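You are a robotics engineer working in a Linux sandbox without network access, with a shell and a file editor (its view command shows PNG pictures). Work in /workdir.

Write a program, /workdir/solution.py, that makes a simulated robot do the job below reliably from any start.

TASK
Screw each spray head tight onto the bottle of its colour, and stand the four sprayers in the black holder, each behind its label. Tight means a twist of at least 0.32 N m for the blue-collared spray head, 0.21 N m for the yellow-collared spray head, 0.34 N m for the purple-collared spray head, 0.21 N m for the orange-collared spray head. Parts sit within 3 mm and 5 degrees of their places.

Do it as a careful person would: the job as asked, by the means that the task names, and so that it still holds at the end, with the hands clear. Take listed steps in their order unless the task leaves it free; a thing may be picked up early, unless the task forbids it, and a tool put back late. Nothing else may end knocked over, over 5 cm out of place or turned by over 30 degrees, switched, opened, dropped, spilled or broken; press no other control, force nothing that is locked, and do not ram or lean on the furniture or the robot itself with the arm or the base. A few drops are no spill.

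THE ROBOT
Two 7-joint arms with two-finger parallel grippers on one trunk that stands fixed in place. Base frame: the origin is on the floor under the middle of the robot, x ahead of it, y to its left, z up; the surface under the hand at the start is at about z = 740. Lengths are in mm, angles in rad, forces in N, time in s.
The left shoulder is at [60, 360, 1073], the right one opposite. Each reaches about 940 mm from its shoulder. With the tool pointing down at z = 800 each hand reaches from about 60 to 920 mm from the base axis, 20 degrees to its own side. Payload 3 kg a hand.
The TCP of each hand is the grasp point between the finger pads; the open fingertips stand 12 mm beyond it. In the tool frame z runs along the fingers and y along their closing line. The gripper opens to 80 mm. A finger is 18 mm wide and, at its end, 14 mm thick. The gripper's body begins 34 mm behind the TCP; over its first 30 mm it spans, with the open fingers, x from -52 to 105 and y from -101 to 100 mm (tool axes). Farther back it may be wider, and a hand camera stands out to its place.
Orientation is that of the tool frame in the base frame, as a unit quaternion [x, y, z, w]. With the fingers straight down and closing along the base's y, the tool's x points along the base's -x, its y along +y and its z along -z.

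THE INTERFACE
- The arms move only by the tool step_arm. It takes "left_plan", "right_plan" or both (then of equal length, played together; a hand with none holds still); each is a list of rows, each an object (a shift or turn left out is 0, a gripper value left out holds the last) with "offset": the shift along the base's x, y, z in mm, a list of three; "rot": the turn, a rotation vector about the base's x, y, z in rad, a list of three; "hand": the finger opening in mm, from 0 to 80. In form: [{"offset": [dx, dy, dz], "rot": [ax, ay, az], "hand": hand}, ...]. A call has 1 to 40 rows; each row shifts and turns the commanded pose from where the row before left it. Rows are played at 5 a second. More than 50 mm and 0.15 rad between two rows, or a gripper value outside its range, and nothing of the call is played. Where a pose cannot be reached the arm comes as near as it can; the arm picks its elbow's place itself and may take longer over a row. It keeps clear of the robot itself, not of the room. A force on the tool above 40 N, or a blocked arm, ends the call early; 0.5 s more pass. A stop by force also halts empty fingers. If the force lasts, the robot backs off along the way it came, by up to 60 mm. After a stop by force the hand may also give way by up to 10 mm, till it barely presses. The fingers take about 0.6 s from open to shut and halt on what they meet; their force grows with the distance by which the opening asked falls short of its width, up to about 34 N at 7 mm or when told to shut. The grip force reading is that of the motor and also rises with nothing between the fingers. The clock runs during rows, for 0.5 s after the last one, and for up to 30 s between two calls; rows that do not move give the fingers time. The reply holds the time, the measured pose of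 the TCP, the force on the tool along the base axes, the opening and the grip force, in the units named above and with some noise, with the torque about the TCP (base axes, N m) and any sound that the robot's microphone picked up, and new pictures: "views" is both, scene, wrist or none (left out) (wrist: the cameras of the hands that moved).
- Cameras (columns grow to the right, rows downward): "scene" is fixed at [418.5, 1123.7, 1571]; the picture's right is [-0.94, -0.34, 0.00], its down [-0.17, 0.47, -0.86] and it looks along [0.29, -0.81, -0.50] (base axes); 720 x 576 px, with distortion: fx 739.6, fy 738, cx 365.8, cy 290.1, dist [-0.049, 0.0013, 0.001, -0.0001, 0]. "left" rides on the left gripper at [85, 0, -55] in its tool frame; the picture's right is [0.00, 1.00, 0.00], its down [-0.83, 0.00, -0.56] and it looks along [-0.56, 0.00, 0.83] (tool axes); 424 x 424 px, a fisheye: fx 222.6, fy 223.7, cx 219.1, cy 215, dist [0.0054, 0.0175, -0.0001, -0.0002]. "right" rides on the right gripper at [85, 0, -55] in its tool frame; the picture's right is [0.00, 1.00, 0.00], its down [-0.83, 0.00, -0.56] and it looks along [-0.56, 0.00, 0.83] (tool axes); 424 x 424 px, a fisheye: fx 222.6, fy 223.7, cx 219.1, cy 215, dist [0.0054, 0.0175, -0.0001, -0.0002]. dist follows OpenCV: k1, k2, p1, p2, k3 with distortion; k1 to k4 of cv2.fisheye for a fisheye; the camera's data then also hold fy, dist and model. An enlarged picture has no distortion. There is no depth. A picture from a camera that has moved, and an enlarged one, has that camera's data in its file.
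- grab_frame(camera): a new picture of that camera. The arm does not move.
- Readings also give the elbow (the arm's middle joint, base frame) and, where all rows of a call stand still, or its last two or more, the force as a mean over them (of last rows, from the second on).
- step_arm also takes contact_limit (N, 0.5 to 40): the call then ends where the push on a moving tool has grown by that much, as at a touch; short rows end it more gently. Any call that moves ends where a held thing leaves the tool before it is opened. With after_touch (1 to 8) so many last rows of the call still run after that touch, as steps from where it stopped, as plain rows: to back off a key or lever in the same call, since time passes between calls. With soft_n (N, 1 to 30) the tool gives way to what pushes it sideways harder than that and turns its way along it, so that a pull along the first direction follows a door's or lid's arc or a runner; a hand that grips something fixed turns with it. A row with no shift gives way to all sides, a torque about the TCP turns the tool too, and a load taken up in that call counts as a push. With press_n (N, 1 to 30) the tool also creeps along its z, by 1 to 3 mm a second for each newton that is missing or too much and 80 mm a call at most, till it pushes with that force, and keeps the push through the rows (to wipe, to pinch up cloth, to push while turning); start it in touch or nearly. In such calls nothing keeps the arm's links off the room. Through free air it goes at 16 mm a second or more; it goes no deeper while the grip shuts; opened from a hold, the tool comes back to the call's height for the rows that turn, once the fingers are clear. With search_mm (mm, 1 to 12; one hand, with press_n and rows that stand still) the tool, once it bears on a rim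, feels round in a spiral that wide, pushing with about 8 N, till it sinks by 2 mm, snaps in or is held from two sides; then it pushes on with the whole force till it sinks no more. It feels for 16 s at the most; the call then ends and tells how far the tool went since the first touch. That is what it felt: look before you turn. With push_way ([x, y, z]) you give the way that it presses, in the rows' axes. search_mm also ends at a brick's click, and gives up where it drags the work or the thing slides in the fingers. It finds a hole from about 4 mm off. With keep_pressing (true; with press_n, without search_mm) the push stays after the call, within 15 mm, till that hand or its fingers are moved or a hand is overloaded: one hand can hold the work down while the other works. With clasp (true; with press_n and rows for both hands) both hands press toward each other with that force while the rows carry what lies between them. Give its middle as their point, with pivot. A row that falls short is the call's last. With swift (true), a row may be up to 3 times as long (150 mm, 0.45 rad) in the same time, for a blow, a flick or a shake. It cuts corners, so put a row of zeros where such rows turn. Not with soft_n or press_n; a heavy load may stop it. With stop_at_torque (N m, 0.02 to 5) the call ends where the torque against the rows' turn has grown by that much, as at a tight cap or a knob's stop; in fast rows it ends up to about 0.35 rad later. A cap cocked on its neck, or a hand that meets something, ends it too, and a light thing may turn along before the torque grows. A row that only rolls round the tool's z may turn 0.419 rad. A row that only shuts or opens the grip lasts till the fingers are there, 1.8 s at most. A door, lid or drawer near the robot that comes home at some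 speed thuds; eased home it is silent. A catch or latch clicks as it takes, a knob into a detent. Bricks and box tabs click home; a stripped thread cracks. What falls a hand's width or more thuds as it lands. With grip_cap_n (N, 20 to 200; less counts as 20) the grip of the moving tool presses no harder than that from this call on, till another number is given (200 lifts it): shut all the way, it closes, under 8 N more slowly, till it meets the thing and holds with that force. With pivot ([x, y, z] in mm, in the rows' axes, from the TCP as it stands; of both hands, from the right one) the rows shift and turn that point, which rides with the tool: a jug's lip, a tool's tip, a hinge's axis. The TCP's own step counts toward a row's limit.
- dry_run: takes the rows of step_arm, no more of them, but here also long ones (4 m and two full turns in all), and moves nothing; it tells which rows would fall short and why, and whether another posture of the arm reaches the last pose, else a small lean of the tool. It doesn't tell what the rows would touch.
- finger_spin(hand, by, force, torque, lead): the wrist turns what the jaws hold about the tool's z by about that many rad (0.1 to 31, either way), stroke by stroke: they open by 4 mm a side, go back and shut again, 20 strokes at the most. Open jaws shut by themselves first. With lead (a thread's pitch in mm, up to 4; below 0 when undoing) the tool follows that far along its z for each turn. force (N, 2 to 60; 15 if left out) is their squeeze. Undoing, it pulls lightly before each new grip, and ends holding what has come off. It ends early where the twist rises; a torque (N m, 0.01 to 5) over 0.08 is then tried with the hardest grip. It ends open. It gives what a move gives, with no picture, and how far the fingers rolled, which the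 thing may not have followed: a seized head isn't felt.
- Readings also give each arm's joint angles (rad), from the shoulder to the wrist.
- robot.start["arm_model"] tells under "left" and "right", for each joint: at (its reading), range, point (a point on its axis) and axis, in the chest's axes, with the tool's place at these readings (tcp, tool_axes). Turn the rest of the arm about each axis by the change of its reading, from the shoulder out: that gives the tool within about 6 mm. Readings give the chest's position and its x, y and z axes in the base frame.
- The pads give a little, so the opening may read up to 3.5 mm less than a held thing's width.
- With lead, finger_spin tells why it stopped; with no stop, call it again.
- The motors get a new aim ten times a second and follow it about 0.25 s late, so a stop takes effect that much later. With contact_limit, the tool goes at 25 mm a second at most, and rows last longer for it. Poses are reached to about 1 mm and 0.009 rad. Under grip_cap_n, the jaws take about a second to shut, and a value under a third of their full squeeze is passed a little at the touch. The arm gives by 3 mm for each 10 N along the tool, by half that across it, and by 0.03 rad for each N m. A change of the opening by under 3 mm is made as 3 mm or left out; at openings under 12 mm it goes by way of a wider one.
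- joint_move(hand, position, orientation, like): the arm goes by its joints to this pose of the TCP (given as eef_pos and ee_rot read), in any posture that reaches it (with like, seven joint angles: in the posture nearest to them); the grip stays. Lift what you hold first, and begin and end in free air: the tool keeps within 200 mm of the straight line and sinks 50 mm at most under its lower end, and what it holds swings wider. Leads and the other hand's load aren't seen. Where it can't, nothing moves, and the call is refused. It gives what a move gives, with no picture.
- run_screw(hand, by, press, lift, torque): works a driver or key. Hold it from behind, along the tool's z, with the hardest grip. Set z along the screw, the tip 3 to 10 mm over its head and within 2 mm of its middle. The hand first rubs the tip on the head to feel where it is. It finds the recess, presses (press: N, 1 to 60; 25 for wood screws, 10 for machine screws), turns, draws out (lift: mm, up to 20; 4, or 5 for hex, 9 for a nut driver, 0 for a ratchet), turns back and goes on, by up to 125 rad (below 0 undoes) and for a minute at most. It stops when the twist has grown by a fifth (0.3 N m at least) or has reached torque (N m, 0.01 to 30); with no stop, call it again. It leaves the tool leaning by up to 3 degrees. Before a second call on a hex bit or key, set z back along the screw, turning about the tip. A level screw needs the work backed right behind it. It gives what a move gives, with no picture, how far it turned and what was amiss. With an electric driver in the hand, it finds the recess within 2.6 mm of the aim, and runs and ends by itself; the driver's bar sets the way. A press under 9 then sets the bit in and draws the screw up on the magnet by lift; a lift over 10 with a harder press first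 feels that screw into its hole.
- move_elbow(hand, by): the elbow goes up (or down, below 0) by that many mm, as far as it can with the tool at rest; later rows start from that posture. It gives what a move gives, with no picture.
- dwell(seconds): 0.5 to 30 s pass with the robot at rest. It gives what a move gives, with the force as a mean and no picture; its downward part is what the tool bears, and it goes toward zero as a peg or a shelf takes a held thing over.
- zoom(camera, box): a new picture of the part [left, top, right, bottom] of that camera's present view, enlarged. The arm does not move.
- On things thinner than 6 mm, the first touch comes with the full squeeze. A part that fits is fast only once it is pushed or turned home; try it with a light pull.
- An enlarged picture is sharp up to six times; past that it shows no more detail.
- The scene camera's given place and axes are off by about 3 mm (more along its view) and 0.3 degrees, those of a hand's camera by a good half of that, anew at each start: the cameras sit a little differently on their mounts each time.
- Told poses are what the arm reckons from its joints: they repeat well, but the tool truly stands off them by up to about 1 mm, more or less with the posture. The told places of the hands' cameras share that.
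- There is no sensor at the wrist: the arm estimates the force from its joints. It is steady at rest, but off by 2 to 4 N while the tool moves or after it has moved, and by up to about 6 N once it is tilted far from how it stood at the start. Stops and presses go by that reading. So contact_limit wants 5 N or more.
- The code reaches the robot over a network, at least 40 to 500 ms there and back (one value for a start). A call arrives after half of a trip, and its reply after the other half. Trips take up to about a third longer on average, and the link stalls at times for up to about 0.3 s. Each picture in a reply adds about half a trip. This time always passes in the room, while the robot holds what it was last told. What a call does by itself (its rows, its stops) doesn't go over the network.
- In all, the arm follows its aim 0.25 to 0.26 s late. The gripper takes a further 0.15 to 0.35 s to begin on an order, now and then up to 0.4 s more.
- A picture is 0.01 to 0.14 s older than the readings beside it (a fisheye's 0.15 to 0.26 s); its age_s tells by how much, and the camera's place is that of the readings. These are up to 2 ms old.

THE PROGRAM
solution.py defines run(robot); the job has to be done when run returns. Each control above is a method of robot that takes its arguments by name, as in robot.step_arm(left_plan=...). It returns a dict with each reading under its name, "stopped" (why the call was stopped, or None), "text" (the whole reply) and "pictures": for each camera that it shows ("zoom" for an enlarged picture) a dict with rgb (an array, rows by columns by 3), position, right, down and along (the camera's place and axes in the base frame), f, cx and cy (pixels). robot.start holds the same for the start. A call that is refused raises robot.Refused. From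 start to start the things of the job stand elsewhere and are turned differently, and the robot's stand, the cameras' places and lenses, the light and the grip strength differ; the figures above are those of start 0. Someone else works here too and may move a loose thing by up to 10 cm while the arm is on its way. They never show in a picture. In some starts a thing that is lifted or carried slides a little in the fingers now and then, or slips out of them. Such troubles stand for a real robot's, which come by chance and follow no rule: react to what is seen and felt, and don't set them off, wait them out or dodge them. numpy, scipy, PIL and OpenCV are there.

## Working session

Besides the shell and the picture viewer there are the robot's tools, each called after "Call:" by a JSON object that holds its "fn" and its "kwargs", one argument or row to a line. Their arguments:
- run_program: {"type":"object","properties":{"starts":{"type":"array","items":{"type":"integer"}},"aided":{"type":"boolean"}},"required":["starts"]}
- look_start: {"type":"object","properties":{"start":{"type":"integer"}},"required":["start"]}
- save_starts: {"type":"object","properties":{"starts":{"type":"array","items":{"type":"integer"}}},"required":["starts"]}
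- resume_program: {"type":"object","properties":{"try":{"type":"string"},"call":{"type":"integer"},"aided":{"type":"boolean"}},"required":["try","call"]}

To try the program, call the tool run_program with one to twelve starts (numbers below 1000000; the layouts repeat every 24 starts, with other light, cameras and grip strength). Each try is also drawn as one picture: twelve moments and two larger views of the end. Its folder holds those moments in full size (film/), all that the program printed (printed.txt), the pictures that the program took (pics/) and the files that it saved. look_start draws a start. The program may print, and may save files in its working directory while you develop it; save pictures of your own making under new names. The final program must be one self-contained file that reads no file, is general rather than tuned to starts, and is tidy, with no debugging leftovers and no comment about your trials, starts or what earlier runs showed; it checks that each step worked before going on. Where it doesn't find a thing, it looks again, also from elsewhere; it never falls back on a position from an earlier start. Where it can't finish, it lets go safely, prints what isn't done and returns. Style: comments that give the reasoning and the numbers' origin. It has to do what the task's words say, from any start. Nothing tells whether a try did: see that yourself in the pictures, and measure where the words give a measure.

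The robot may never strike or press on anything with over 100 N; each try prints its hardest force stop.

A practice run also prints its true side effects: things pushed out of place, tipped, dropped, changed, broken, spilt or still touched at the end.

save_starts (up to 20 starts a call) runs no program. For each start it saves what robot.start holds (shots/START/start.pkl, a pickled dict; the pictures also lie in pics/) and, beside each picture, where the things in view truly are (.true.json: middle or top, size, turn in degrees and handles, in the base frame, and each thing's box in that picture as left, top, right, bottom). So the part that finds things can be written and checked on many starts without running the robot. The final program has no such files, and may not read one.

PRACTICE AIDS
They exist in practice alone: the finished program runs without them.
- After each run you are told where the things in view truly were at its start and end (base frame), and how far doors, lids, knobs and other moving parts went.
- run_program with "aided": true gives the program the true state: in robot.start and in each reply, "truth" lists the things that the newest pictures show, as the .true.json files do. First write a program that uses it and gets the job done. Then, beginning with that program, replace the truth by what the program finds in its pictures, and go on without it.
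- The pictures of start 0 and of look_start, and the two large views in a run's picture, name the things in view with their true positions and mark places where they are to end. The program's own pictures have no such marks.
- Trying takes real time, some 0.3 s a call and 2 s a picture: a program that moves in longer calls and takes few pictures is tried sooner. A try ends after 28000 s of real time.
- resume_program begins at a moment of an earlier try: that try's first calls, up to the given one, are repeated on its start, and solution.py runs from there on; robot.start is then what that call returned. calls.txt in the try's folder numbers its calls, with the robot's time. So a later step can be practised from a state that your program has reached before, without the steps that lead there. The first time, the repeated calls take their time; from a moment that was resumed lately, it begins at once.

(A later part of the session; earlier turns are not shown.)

```bash
cd /workdir && sed -n 1,345p src/60_job.py
```

```text
# ---------------------------------------------------------------------------------------------
# Picking up and setting down
# ---------------------------------------------------------------------------------------------

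STANDOFF = 60.0  # mm back from a grasp: clear of the thing, and with all of it in the picture
HOVER = 12.0  # mm over the table at which things are carried
OVER_CUPS = 42.0  # mm over the cups' floor; the holder rises 30 above it
DRAW = 140.0  # mm by which a head is raised: the tube is 117 long, and a ring 10 deep
LEAST_ROOM = 2.5  # mm; things are located to about 1, and the arm misses by as much

Plan = namedtuple("Plan", "hand grasp goal")


def room_for(hand, pose, opening, obstacles):
    """The least gap of an open hand on its way in to a pose."""
    room = AMPLE
    for back in (0, 15, 35, STANDOFF):
        room = min(room, obstacles.gap(apply(pose @ shift(z=-back), hand_skin(hand, opening))))
        if room < 0:
            break
    return room


def cramping(room, enough):
    """How much it counts against a plan that it leaves less than enough room."""
    return 0.25 * np.log(max(enough / room, 1)) if room > LEAST_ROOM else np.inf


class Handler:
    def __init__(self, cell):
        self.cell, self.hands = cell, cell.hands
        self.origins = {}  # for each hand, the pose from which it took its load

    def options(self, hand, thing, starts, grasps, goals, rise, obstacles):
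        """The plans that are within a hand's reach, each with its merit and its posture at the goal."""
        arm, itself = self.hands.arms[hand], Obstacles([Thing(thing.name, thing.parts, np.eye(4))])
        rooms = [(grasp, min(room_for(hand, start @ grasp.pose, grasp.opening, obstacles) for start in starts))
                 for grasp in grasps if (starts[0] @ grasp.pose)[2, 2] < 0.2]
        rooms = [(grasp, room) for grasp, room in rooms
                 if room > LEAST_ROOM and room_for(hand, grasp.pose, grasp.opening, itself) > 0.5]
        goals = list(goals) if rooms else []
        if not goals:
            return
        poses = np.array([*starts, *goals])[:, None] @ np.array([grasp.pose for grasp, _ in rooms])
        joints, slack = arm.solve([poses, poses @ shift(z=-STANDOFF), shift(z=rise) @ poses])
        joints = joints.reshape(3, *poses.shape[:2], 7)[0]
        slack = slack.reshape(3, *poses.shape[:2]).min(0)
        slack, at_goal = np.minimum(slack[:len(starts)].min(0), slack[len(starts):]), joints[len(starts):]
        for g, (grasp, room) in enumerate(rooms):
            arm_room = obstacles.gap(arm.forearm(joints[0, g]), FOREARM_RADIUS)
            for k in np.flatnonzero((slack[:, g] > 0.12) & (arm_room > LEAST_ROOM)):
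                # Slack counts up to 0.6 rad and the hand's room up to 15 mm; much twisting counts against.
                merit = (min(slack[k, g], 0.6) - cramping(room, 15) - cramping(arm_room, 30)
                         - grasp.penalty - 0.02 * abs(at_goal[k, g] - joints[0, g]).sum())
                yield merit, Plan(hand, grasp, goals[k]), at_goal[k, g]

    def choose(self, thing, grasps, goals, hands=HANDS, rise=OVER_CUPS, start=None):
        """The easiest plan for taking a thing to one of the goals and this far above it, or None."""
        starts = [thing.pose, *self.cell.righting(thing)] if start is None else [start]
        obstacles = self.cell.obstacles(thing)
        options = [option for hand, goals in zip(hands, itertools.tee(goals))
                   for option in self.options(hand, thing, starts, grasps, goals, rise, obstacles)]
        best, best_merit = None, -np.inf
        # The room at the goal takes long to work out, and can only lower a merit.
        for merit, plan, joints in sorted(options, key=lambda option: -option[0]):
            if merit <= best_merit:
                break
            hand, grasp, goal = plan
            there, *above = (room_for(hand, shift(z=z) @ goal @ grasp.pose, grasp.opening, obstacles)
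                             for z in (0, 70, 140))
            around = min(*above, obstacles.gap(self.hands.arms[hand].forearm(joints), FOREARM_RADIUS))
            merit -= cramping(there, 10) + cramping(around, 30)
            if merit > best_merit:
                best, best_merit = plan, merit
        return best

    def measure(self, hand, things, ball=None, cameras=None):
        """Look closely at things, and put their poses right as this hand reckons them."""
        middle, radius = ball or things[0].ball()
        before = [thing.pose for thing in things]
        views = []
        # If the usual cameras do not do, the others join in.
        cameras = cameras or HANDS
        for group in (cameras, [camera for camera in (*HANDS, "scene") if camera not in cameras]):
            views += self.cell.close_ups(group, middle, radius + 15)
            for view in views:
                # Each arm stands up to 1 mm off its told pose; the working one is the reference.
                view.doubt = {hand: 0.3, OTHER[hand]: 2.0}.get(view.camera, view.doubt)
            if self.cell.match(things, views, 15) > MATCHED:
                if self.hands.load(hand) in things:
                    self.hands.attach(hand, self.hands.load(hand))
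                return
            for thing, pose in zip(things, before):
                thing.pose = pose
        raise Trouble(f"the {' or the '.join(thing.name for thing in things)} is not where it was")

    def close_in(self, hand, thing, grasp):
        """Go to a thing, look whether it is still there, and shut the jaws on it."""
        hands = self.hands
        if abs(hands.opening(hand) - grasp.opening) > 2:
            hands.grip(hand, grasp.opening)
        self.cell.travel(hand, thing.pose @ grasp.pose @ shift(z=-STANDOFF))
        self.measure(hand, [thing], cameras=[hand, "scene"] if isinstance(thing, Head) else [hand])
        hands.move(hand, thing.pose @ grasp.pose @ shift(z=-35))
        hands.move(hand, thing.pose @ grasp.pose, step=5, within=0.7, contact_limit=TOUCH)
        hands.grip(hand, 0)
        # The pads give, so that the opening reads up to 3.5 mm short, and a bottle's side slopes.
        if not max(1, 0.85 * grasp.width - 3.5) < hands.opening(hand) < 1.05 * grasp.width + 2.5:
            raise Trouble(f"the {hand} hand missed the {thing.name}")

    def take(self, hand, thing, grasp):
        self.close_in(hand, thing, grasp)
        self.hands.attach(hand, thing)
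        self.origins[hand] = thing.pose

    def lift(self, hand, height):
        self.hands.move(hand, shift(z=height) @ self.hands.pose(hand), step=12, within=2)

    def lift_out(self, hand):
        """Raise what was just taken; a lying head is left to travel, which can wriggle it out."""
        hands, thing = self.hands, self.hands.load(hand)
        for pose in self.cell.righting(thing):
            hands.move(hand, hands.holding_at(hand, pose), step=8, within=2, contact_limit=2 * TOUCH)
            self.origins[hand] = pose
        if not isinstance(thing, Head):
            self.lift(hand, HOVER if on_its_foot(thing) else 60)
        elif upright(thing):
            self.lift(hand, DRAW)
        else:
            self.measure(hand, [thing], cameras=[hand])

    def release(self, hand, opening):
        """Open the jaws and draw the hand back, as far as the rack, the holder and its reach allow."""
        tool, fixtures = self.hands.pose(hand), self.cell.obstacles(*self.cell.loose)
        for _ in range(int(STANDOFF / 10)):
            back = tool @ shift(z=-10)
            if fixtures.gap(apply(back, hand_skin(hand, opening))) > 0 and self.hands.arms[hand].reaches(back):
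                tool = back
        self.hands.loads.pop(hand, None)
        self.hands.grip(hand, opening)
        self.hands.follow(hand, [[tool]], 20)

    def let_go(self, hand):
        """Free a hand. Its load is left on what is just under it, or else where it came from."""
        hands, thing = self.hands, self.hands.load(hand)
        if thing and clearance(thing) > 20 and length(place(thing.pose - self.origins[hand])) > 20:
            rise = DRAW if place(self.origins[hand])[2] > TABLE + 100 else HOVER
            self.cell.travel(hand, hands.holding_at(hand, shift(z=rise) @ self.origins[hand]))
        if thing and clearance(thing) > 1.5:
            hands.lower(hand, clearance(thing) + 2)
        self.release(hand, min(80, round(hands.opening(hand)) + 10))

    def set_down(self, hand, goal, opening):
        """Carry a hand's load to a pose on the table and leave it there."""
        hands, thing = self.hands, self.hands.load(hand)
        self.cell.travel(hand, hands.holding_at(hand, shift(z=HOVER) @ goal))
        self.measure(hand, [thing], cameras=[hand])
        hands.move(hand, hands.holding_at(hand, shift(z=5) @ goal), step=5)
        hands.lower(hand, 12)
        self.release(hand, opening)
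        self.measure(hand, [thing], cameras=[hand])

    def transfer(self, thing, hand, grasp, goal):
        self.cell.stand_by(OTHER[hand], place(thing.pose), place(goal))
        self.take(hand, thing, grasp)
        self.lift_out(hand)
        self.set_down(hand, goal, grasp.opening)


# ---------------------------------------------------------------------------------------------
# The job
# ---------------------------------------------------------------------------------------------

# Places for the two cameras and what they aim at, in the holder's frame. The first pair covers
# the bench; the others look in behind whatever hides something from it.
LOOKOUTS = [{"left": ((-240, 250, 430), (-30, 160, 0)), "right": ((-240, -220, 430), (-50, -250, 60))},
            {"left": ((-130, 330, 400), (-100, 80, 0)), "right": ((-150, -420, 420), (-80, -200, 0))},
            {"left": ((-380, 120, 380), (-80, 40, 0)), "right": ((-380, -330, 380), (-80, -200, 0))}]
PRESS = 20.0  # N; pressed down so hard, a bottle stands still against the thread's friction
IN_CUP = 10.0  # mm from a cup's middle; a bottle has up to 6 of play there
CENTRED = (1.8, 2.0, 2.3, 2.6)  # mm, for one setting after another; the task allows 3


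class Job:
    def __init__(self, robot):
        self.cell = Cell(robot)
        self.hands, self.handler = self.cell.hands, Handler(self.cell)
        self.bottles = {colour: Bottle(colour) for colour in COLOURS}
        self.heads = {colour: Head(colour) for colour in COLOURS}
        self.sprayers = {}
        self.cell.loose += [*self.bottles.values(), *self.heads.values()]
        self.uncalibrated = set(HANDS)

    # Looking over the bench

    def find_holder(self):
        cell = self.cell
        for x, y in ((None, None), (480, -60), (420, -250), (560, 60)):
            for hand, side in (("left", 270), ("right", -270)) if x else ():
                cell.travel(hand, shift(x, y + side, TABLE + 390) @ DOWN)
            cell.balance()
            cell.find_holder(cell.overview())
            if cell.labels:
                return
        raise Trouble("the holder and its labels are not to be seen")

    def look_out(self, lookout):
        """Take both cameras up to their places, the lower one first."""
        for hand in sorted(HANDS, key=lambda hand: place(self.hands.pose(hand))[2]):
            self.cell.watch(hand, *apply(self.cell.holder.pose, lookout[hand]))
            if hand in self.uncalibrated and self.hands.opening(hand) > 79.5 and self.cell.calibrate(hand):
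                self.uncalibrated.remove(hand)

    def survey(self):
        """Confirm where the loose things are, and search for those that are not there."""
        cell = self.cell
        if not cell.labels:
            self.find_holder()
        missing = [thing for thing in cell.loose if not self.hands.hand_on(thing)]
        for lookout in LOOKOUTS:
            self.look_out(lookout)
            views = cell.overview()
            if not self.sprayers:
                cell.match([cell.holder], views)
            for thing in missing:
                if thing.pose is not None and not cell.confirm(thing, views):
                    thing.pose = None
            # What is found in one round may explain why another thing shows only in part.
            missing, count = [thing for thing in missing if thing.pose is None], np.inf
            while len(missing) < count:
                missing, count = [thing for thing in missing if not cell.find(thing, views)], len(missing)
                if cell.rack.pose is None:
                    cell.find_rack()
            if not missing:
                break

    # A place to work

    def waist_grasp(self, thing, spot, least=LEAST_ROOM):
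        """How the left hand can hold a bottle on this spot with least mm to spare, or None.

        The grasp is given in base axes, from the bottle's foot.
        """
        foot = shift(*spot[:2], TABLE)
        if self.hands.arms["right"].solve([foot @ shift(z=z) @ DOWN for z in (180, 340)])[1].min() < 0.2:
            return None
        # The nozzle sweeps a circle of 65 mm.
        apart = thing, *map(self.hands.load, HANDS)
        if Obstacles(self.cell.known(*apart)).gap(apply(foot, [(0, 0, z) for z in (30, 90, 150)]), 70) < least:
            return None
        # The hand comes from the left, behind the nozzle, and 22 degrees down, which keeps the camera
        # below it off the table. It needs a long run in to get under the right hand.
        averted = turn(z=-90 * DEG)
        pose = foot @ averted
        grasps = [Grasp(shift(z=WAIST) @ turn(z=side * DEG) @ tilted(68) @ shift(z=-1), 59, 80,
                        abs(side + 5) / 300) for side in range(-30, 11, 10)]
        obstacles = self.cell.obstacles(*apart)
        grasps = [grasp for grasp in grasps
                  if all(room_for("left", pose @ grasp.pose @ shift(z=-back), 80, obstacles) > least
                         for back in (0, 80))]
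        choice = self.handler.choose(thing, grasps, [pose], ["left"], start=pose)
        return choice and choice[1]._replace(pose=averted @ choice[1].pose)

    def crowding(self, point):
        """By how many mm a point is within the room that an arm needs round a lying head."""
        return sum(max(0, 400 - length(place(head.pose) - point)) for head in self.lying_heads())

    def lying_heads(self):
        return [thing for thing in self.cell.known()
                if isinstance(thing, Head) and not upright(thing) and not self.cell.righting(thing)]

    def free_spots(self):
        """Spots on the bench in front of the holder, those between the two arms first."""
        spots = itertools.product((-175, -205, -235), range(-210, 211, 30))
        return [apply(self.cell.holder.pose, (x, y, 0))
                for x, y in sorted(spots, key=lambda spot: 2 * abs(spot[0] + 175) + abs(spot[1] + 90))]

    def plan_standing(self, thing, spot):
        """How to stand a bottle on a spot, or None."""
        goals = [shift(*spot[:2], TABLE) @ turn(z=angle * DEG) for angle in range(0, 360, 30)]
        return self.handler.choose(thing, thing.grasps(), goals)

    def standings(self, thing):
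        """A few ways to stand a bottle where both hands can work on it; () is to leave it be."""
        for least in (15, 7):  # it wanders by a few mm while its head is run down
            if on_its_foot(thing) and self.waist_grasp(thing, place(thing.pose), least):
                yield ()
            spots = (spot for spot in sorted(self.free_spots(), key=self.crowding)
                     if self.waist_grasp(thing, spot, least))
            yield from filter(None, (self.plan_standing(thing, spot) for spot in itertools.islice(spots, 2)))

    def stand_for_work(self, thing):
        plan = next(self.standings(thing), None)
        if plan is None:
            raise Trouble(f"the {thing.name} cannot be brought to a place for work")
        if plan:
            self.handler.transfer(thing, *plan)

    # Putting a head on

    def plan_freeing(self, head):
        """How to lay a head that lies in a corner out in the open, or None."""
        rest = min(Head.rests[1:], key=lambda pose: abs(pose[2, 1] - head.pose[2, 1]))
        others, skin = Obstacles(self.cell.known(head)), head.skin()
        goals = (shift(*spot[:2]) @ turn(z=angle * DEG) @ rest
                 for spot in self.free_spots() for angle in range(0, 360, 45))
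        goals = (goal for goal in goals if others.gap(apply(goal, skin)) > 25
                 and others.gap(place(goal)[None] + (0, 0, 90), 105) > 5
                 and self.handler.choose(head, head.grasps(), [goal], start=goal))
        return self.handler.choose(head, head.makeshift_grasps(), itertools.islice(goals, 12))

    def plan_fetching(self, head, bottle):
        """How to take a head to a seat on the bottle, or None; best with the hand that will screw."""
        seats = bottle.seats()
        return (self.handler.choose(head, head.grasps(), seats, ["right"], rise=DRAW)
                or self.handler.choose(head, head.grasps(), seats, ["left"], rise=DRAW))

    def fetch(self, head, bottle):
        """Get a head into a hand in such a way that it can be put on the bottle."""
        plan = self.plan_fetching(head, bottle)
        freeing = None if plan else self.plan_freeing(head)
        if freeing:
            self.handler.transfer(head, *freeing)
            plan = self.plan_fetching(head, bottle)
        if not plan:
            raise Trouble(f"the {head.name} cannot be got hold of")
        hand, grasp, _ = plan
        self.cell.stand_by(OTHER[hand], place(head.pose), place(bottle.pose))
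        self.handler.take(hand, head, grasp)
        self.handler.lift_out(hand)

    def clear_corner(self, cup):
        """Fetch out any cornered head that a sprayer in this cup would wall in."""
        for head in self.lying_heads():
            if (length(place(head.pose) - place(cup)) < 185
                    and not self.handler.choose(head, head.grasps(), [head.pose])):
                plan = self.plan_freeing(head)
                if plan:
                    self.handler.transfer(head, *plan)

    def best_seat(self, hand, bottle):
        """The seat on the bottle to which a hand can most easily bring the head that it holds."""
        arm, seats, obstacles = self.hands.arms[hand], bottle.seats(), self.cell.obstacles(self.hands.load(hand))
```

```bash
cd /workdir && sed -n 345,680p src/60_job.py
```

```text
        arm, seats, obstacles = self.hands.arms[hand], bottle.seats(), self.cell.obstacles(self.hands.load(hand))
        tools = np.array([self.hands.holding_at(hand, seat) for seat in seats])
        joints, slack = arm.solve([tools, shift(z=DRAW) @ tools, tools @ shift(z=-STANDOFF)])
        room = np.minimum([room_for(hand, tool, 42, obstacles) for tool in tools],
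                          [obstacles.gap(arm.forearm(posture), FOREARM_RADIUS) for posture in joints[:len(tools)]])
        # Some room is a must and more is welcome. With the jaws closing along y, this hand's camera
        # looks square to the other hand's.
        merit = (np.minimum(slack.reshape(3, -1).min(0), 0.4) + np.minimum(room, 3) / 4
                 + np.minimum(room, 12) / 50 + 0.25 * abs(tools[:, 1, 1]))
        return seats[merit.argmax()]

    def feed(self, hand, head, bottle):
        """Feed the tube of the head in a hand into the bottle, and drop its collar over the neck."""
        hands, handler, cell = self.hands, self.handler, self.cell
        facing = turn(z=heading(self.best_seat(hand, bottle)))

        def over_mouth(height, x=0.0, y=0.0):
            return hands.holding_at(hand, shift(*bottle.mouth()) @ facing @ shift(x, y, height))

        bend, _, tip = -np.array(TUBE[-1])
        cell.stand_by(OTHER[hand], place(bottle.pose))
        cell.travel(hand, over_mouth(tip + 25, bend))
        handler.measure(hand, [head, bottle], (apply(bottle.pose, (0, 0, 200)), 140))
        hands.move(hand, over_mouth(tip + 8, bend), within=1)
        hands.move(hand, over_mouth(tip - 25, bend), step=5, contact_limit=TOUCH)
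        hands.move(hand, over_mouth(8), step=5, contact_limit=TOUCH)
        # The collar has under 1 mm of play, about what the arm misses by, and sliding it on the rim
        # would drag the light bottle along. So it hops, on a spiral round where the neck is seen.
        for hop in range(16):
            handler.measure(hand, [head, bottle], (apply(bottle.pose, (0, 0, 140)), 65))
            x, y = 0.4 * max(hop - 1, 0) ** 0.5 * np.array([np.cos(2.4 * hop), np.sin(2.4 * hop)])
            hands.move(hand, over_mouth(2.5, x, y), step=5, within=0.35)
            hands.lower(hand, 15)
            if head.sits_on(bottle):
                return
        raise Trouble(f"the {head.name} does not go onto the neck")

    def mount(self, colour):
        """Put a head on its bottle; from then on the two are one thing."""
        hands, cell, head, bottle = self.hands, self.cell, self.heads[colour], self.bottles[colour]
        if not hands.hand_on(head) and not head.sits_on(bottle):
            self.fetch(head, bottle)
        hand = hands.hand_on(head)
        if hand:
            self.feed(hand, head, bottle)
        sprayer = self.sprayers[colour] = Sprayer(colour, shift(*place(bottle.pose)) @ turn(z=heading(head.pose)))
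        cell.loose = [sprayer] + [thing for thing in cell.loose if thing not in (head, bottle)]
        if hand == "right" and hands.pose(hand)[2, 2] < -0.995:  # pointing down, it can go on to screw
            hands.attach(hand, sprayer)
        elif hand:
            self.handler.release(hand, 42)

    # Screwing

    def roll_left(self):
        """How far the right wrist can still turn clockwise, with 0.2 rad to spare."""
        return self.hands.arms["right"].high[6] - self.hands.joints("right")[6] - 0.2

    def regrip(self, sprayer):
        """Take hold of the head the way round that leaves the wrist the longest stroke."""
        if self.hands.load("right"):
            self.handler.release("right", 40)
        grasps = shroud_grasps(sprayer.collar)
        joints, slack = self.hands.arms["right"].solve([sprayer.pose @ grasp.pose for grasp in grasps])
        self.handler.take("right", sprayer, grasps[np.where(slack > 0.15, joints[:, 6], 9).argmin()])

    def turning_rows(self, sprayer, angle):
        """Rows that turn the right hand clockwise about the bottle's axis."""
        axis, tool = apply(sprayer.pose, (0, 0, sprayer.collar)), self.hands.pose("right")
        angles = np.linspace(0, angle, int(angle / ROW_TURN) + 2)[1:]
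        return self.hands.rows("right", [turn_about(axis, -part) @ tool for part in angles])

    def run_down(self, sprayer, angle):
        """Turn the head by this much, pressing the bottle onto the table to keep it still."""
        turned = 0.0
        while angle - turned > 0.02:
            if not self.hands.load("right") or self.roll_left() < min(1.0, angle - turned):
                self.regrip(sprayer)
            stroke = min(self.roll_left(), angle - turned)
            standing = sprayer.pose @ turn(z=-stroke)
            # The still rows let the push build up before the turn begins.
            stopped = self.hands.play("right", [{}] * 4 + self.turning_rows(sprayer, stroke), press_n=PRESS)
            if stopped:
                raise Trouble(stopped)
            turned += stroke
            sprayer.seat(min(SEATED, sprayer.height - sprayer.collar
                             + (SEATED - SLIPPED_ON) * stroke / (2 * np.pi)))
            sprayer.pose = standing
            self.handler.release("right", 40)

    def twist(self):
        """The twist between the hands in N m, but for an offset; each arm's estimate is rough."""
        state = self.hands.state
        return (state["right_ft_torque"][2] - state["left_ft_torque"][2]) / 2

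    def tighten(self, sprayer, limit):
        """With both hands holding, turn in small steps until the twist is ample; False if never."""
        hands = self.hands
        slack_twist, width, ample = self.twist(), hands.opening("right"), 0
        for _ in range(int(limit / (3 * DEG))):
            prised = hands.opening("right") > width + 0.5
            stopped = hands.play("right", self.turning_rows(sprayer, 3 * DEG) + [{}, {}])
            if stopped:
                raise Trouble(stopped)
            # The readings wander by 0.15 N m, so a second sign is awaited: the flat head prises the
            # jaws open once the twist exceeds their squeeze times the pads' width, about 0.55 N m.
            twist = self.twist() - slack_twist
            ample = ample + 1 if twist > TIGHT[sprayer.colour] + 0.15 else 0
            if ample >= 2 and (prised or twist > 1) or ample >= 10:
                return True
        return False

    def screw(self, sprayer):
        """Run the head down and tighten it.

        The trigger would strike a hand that held the bottle all the way round, so the left hand
        holds on only while the nozzle points away from it.
        """
        cell, handler = self.cell, self.handler
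        least = 400 * DEG if sprayer.height - sprayer.collar < SEATED else 0.0
        for _ in range(4):
            waist = self.waist_grasp(sprayer, place(sprayer.pose))
            if not waist:
                raise Trouble(f"the left hand has no room at the {sprayer.name}")
            away = np.arctan2(waist.pose[1, 2], waist.pose[0, 2])
            cell.stand_by("left", place(sprayer.pose))
            self.run_down(sprayer, least + (heading(sprayer.pose) - least - away - 60 * DEG) % (2 * np.pi))
            self.regrip(sprayer)
            handler.close_in("left", sprayer, waist._replace(pose=turn(z=-heading(sprayer.pose)) @ waist.pose))
            sprayer.tight = self.tighten(sprayer, min(120 * DEG, self.roll_left()))
            handler.release("right", 40)
            handler.release("left", 80)
            if sprayer.tight:
                return
            least = 0.0
        raise Trouble(f"the head of the {sprayer.name} does not come tight")

    # Into the holder

    def off_centre(self, sprayer):
        """How far a sprayer's foot is from the middle of its cup's floor; inf if it leans."""
        if sprayer.pose is None or lean(sprayer.pose) > 3 * DEG:
            return np.inf
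        return length(place(sprayer.pose) - place(self.cell.cup(sprayer.colour)))

    def measure_at_holder(self, hand, sprayer):
        self.handler.measure(hand, [sprayer, self.cell.holder], (apply(sprayer.pose, (0, 0, 70)), 115))

    def still_centred(self, sprayer):
        """A last close look, in case a sprayer has been nudged since it was set down."""
        self.measure_at_holder("left", sprayer)
        return self.off_centre(sprayer) < CENTRED[2]

    def plan_shelving(self, sprayer):
        """How to take a sprayer to its cup, or None; best with the nozzle pointing from the label."""
        cup = self.cell.cup(sprayer.colour)
        neighbours = Obstacles(self.cell.known(sprayer, self.cell.holder))
        if self.off_centre(sprayer) < IN_CUP:
            choices = [[heading(sprayer.pose) - heading(cup)]]
        else:
            choices = [np.arange(-limit, limit + 1, 15) * DEG for limit in (0, 30, 180)]
        for angles in choices:
            goals = [cup @ turn(z=angle) for angle in angles]
            goals = [goal for goal in goals if neighbours.gap(apply(goal, sprayer.skin())) > 3]
            plan = self.handler.choose(sprayer, sprayer.grasps(), goals)
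            if plan:
                return plan
        return None

    def shelve(self, sprayer):
        """Stand a sprayer in its cup, or set it anew if it is in there already."""
        hands, handler, cell = self.hands, self.handler, self.cell
        plan = self.plan_shelving(sprayer)
        if not plan:
            self.stand_for_work(sprayer)
            plan = self.plan_shelving(sprayer)
        if not plan:
            raise Trouble(f"no hand can take the {sprayer.name} to its cup")
        hand, grasp, goal = plan
        facing = inverse(cell.cup(sprayer.colour)) @ goal

        def over_floor(height, x=0.0):
            return cell.cup(sprayer.colour) @ shift(x, 0, height) @ facing

        cell.stand_by(OTHER[hand], place(sprayer.pose), place(goal))
        handler.take(hand, sprayer, grasp)
        if self.off_centre(sprayer) >= IN_CUP:
            handler.lift_out(hand)
            # It stays low, where a fall would not topple it, until it is just before its label.
            before = over_floor(HOVER - CUP_FLOOR, LABEL_X - 58)
            if upright(sprayer) and Obstacles(cell.known(sprayer)).gap(apply(before, sprayer.skin())) > 12:
                cell.travel(hand, hands.holding_at(hand, before))
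                self.measure_at_holder(hand, sprayer)
            cell.travel(hand, hands.holding_at(hand, over_floor(OVER_CUPS)))
            self.measure_at_holder(hand, sprayer)
            hands.move(hand, hands.holding_at(hand, over_floor(OVER_CUPS - 10)), step=10, within=1)
        hands.move(hand, hands.holding_at(hand, over_floor(4)), step=5, contact_limit=TOUCH)
        self.measure_at_holder(hand, sprayer)
        # The arm misses by up to 1 mm and 0.009 rad, over 2 mm at the foot, but its readings show that.
        allowance = np.zeros(2)
        for _ in range(5):
            hands.move(hand, hands.holding_at(hand, shift(*-allowance) @ over_floor(3)), step=5, within=0.5)
            hands.lower(hand, 10)
            miss = place(sprayer.pose - over_floor(0))[:2]
            if length(miss) < 0.8:
                break
            allowance += miss / 2
        handler.release(hand, grasp.opening)
        self.measure_at_holder(hand, sprayer)

    # The whole

    def make(self, colour):
        """Take one colour on from wherever it has got to."""
        if colour not in self.sprayers:
            self.mount(colour)
        elif not self.sprayers[colour].tight:
            self.stand_for_work(self.sprayers[colour])
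        if not self.sprayers[colour].tight:
            self.screw(self.sprayers[colour])
        self.clear_corner(self.cell.cup(colour))
        for allowed in CENTRED:
            self.shelve(self.sprayers[colour])
            if self.off_centre(self.sprayers[colour]) < allowed:
                return
        raise Trouble(f"the {colour} sprayer does not stand in the middle of its cup")

    def things_of(self, colour):
        return [self.sprayers[colour]] if colour in self.sprayers else [self.bottles[colour], self.heads[colour]]

    def in_order(self, left, failures):
        """Work in hand goes first, then lying heads, cups that wall nothing in, and near bottles."""
        def rank(colour):
            head, cup = self.heads[colour], self.cell.cup(colour)
            others = [place(inverse(cup) @ thing.pose) for thing in self.cell.known(self.bottles[colour])
                      if isinstance(thing, Bottle)]
            return (not self.hands.hand_on(head), failures[colour] // 3,
                    colour not in self.sprayers, head not in self.lying_heads(),
                    self.crowding(place(cup)) > 215 or any(x > 60 and abs(y) < 70 for x, y, _ in others),
                    length(place(self.things_of(colour)[0].pose) - self.free_spots()[0]))

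        return sorted((colour for colour in left
                       if all(thing.pose is not None for thing in self.things_of(colour))), key=rank)

    def plan_beginning(self, colour):
        """The transfers after which a bottle stands ready and its head can be got at, or None."""
        head, bottle = self.heads[colour], self.bottles[colour]
        if colour in self.sprayers or head.threads(bottle.mouth()):
            return []
        for plan in self.standings(bottle):
            with supposing(bottle, plan.goal if plan else bottle.pose):
                if self.hands.hand_on(head) or self.plan_fetching(head, bottle) or self.plan_freeing(head):
                    return [(bottle, plan)] if plan else []
        return None

    def plan_making_way(self, colour, thing):
        """Like plan_beginning, but with another bottle set aside first."""
        with supposing(thing, None):
            if self.plan_beginning(colour) is None:
                return None
        others = self.cell.obstacles()
        spots = apply(self.cell.holder.pose, [(x, y, 0) for x in range(-240, 130, 40) for y in range(280, -200, -40)])
        # Far from the place of work, with a finger's room round the bottle and a nozzle's round its top.
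        spots = [spot for spot in sorted(spots, key=lambda spot: -length(spot - self.free_spots()[0]))
                 if others.gap(spot + lathed([(20, 60), (180, 65)]).skin(8)) > 0]
        for plan in filter(None, (self.plan_standing(thing, spot) for spot in spots[:18:3])):
            with supposing(thing, plan.goal):
                transfers = self.plan_beginning(colour)
            if transfers is not None:
                return [(thing, plan), *transfers]
        return None

    def plan_next(self, colours):
        """The first of the colours on which work can begin, and the transfers that come before."""
        for colour in colours:
            transfers = self.plan_beginning(colour)
            if transfers is not None:
                return colour, transfers
        for colour in colours:
            for thing in self.cell.known(self.bottles[colour])[::-1]:
                transfers = isinstance(thing, (Bottle, Sprayer)) and self.plan_making_way(colour, thing)
                if transfers:
                    return colour, transfers
        raise Trouble("none of the remaining things is found and within reach")

    def back_off(self, for_good=False):
        """After a mishap: free the hands without dropping anything. An upright head is kept for later."""
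        for hand in HANDS[::-1]:
            load = self.hands.load(hand)
            if isinstance(load, Head) and upright(load):
                self.handler.lift(hand, max(0, TABLE + 285 - place(load.pose)[2]))
                if not for_good:
                    continue
            if load or place(self.hands.pose(hand))[2] < TABLE + 220:
                self.handler.let_go(hand)

    def run(self):
        left, failures = list(COLOURS), Counter()
        while failures.total() < 16:
            colour = None
            try:
                self.back_off()
                self.survey()
                left = [colour for colour in COLOURS
                        if colour in left or self.off_centre(self.sprayers[colour]) > 8]
                if not left:
                    left = [colour for colour in COLOURS if not self.still_centred(self.sprayers[colour])]
                    failures.update(left)
                if not left:
                    return
                colour, transfers = self.plan_next(self.in_order(left, failures))
                for thing, plan in transfers:
                    self.handler.transfer(thing, *plan)
                self.make(colour)
                left.remove(colour)
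            except (Trouble, self.cell.robot.Refused) as trouble:
                print(f"Looking again: {trouble}")
                failures[colour] += 1
                if failures[None] > 4:
                    break
        with suppress(Trouble, self.cell.robot.Refused):
            self.back_off(for_good=True)
            self.look_out(LOOKOUTS[0])
        for colour in left:
            print(f"Not done: the {colour} sprayer")


def run(robot):
    Job(robot).run()
```

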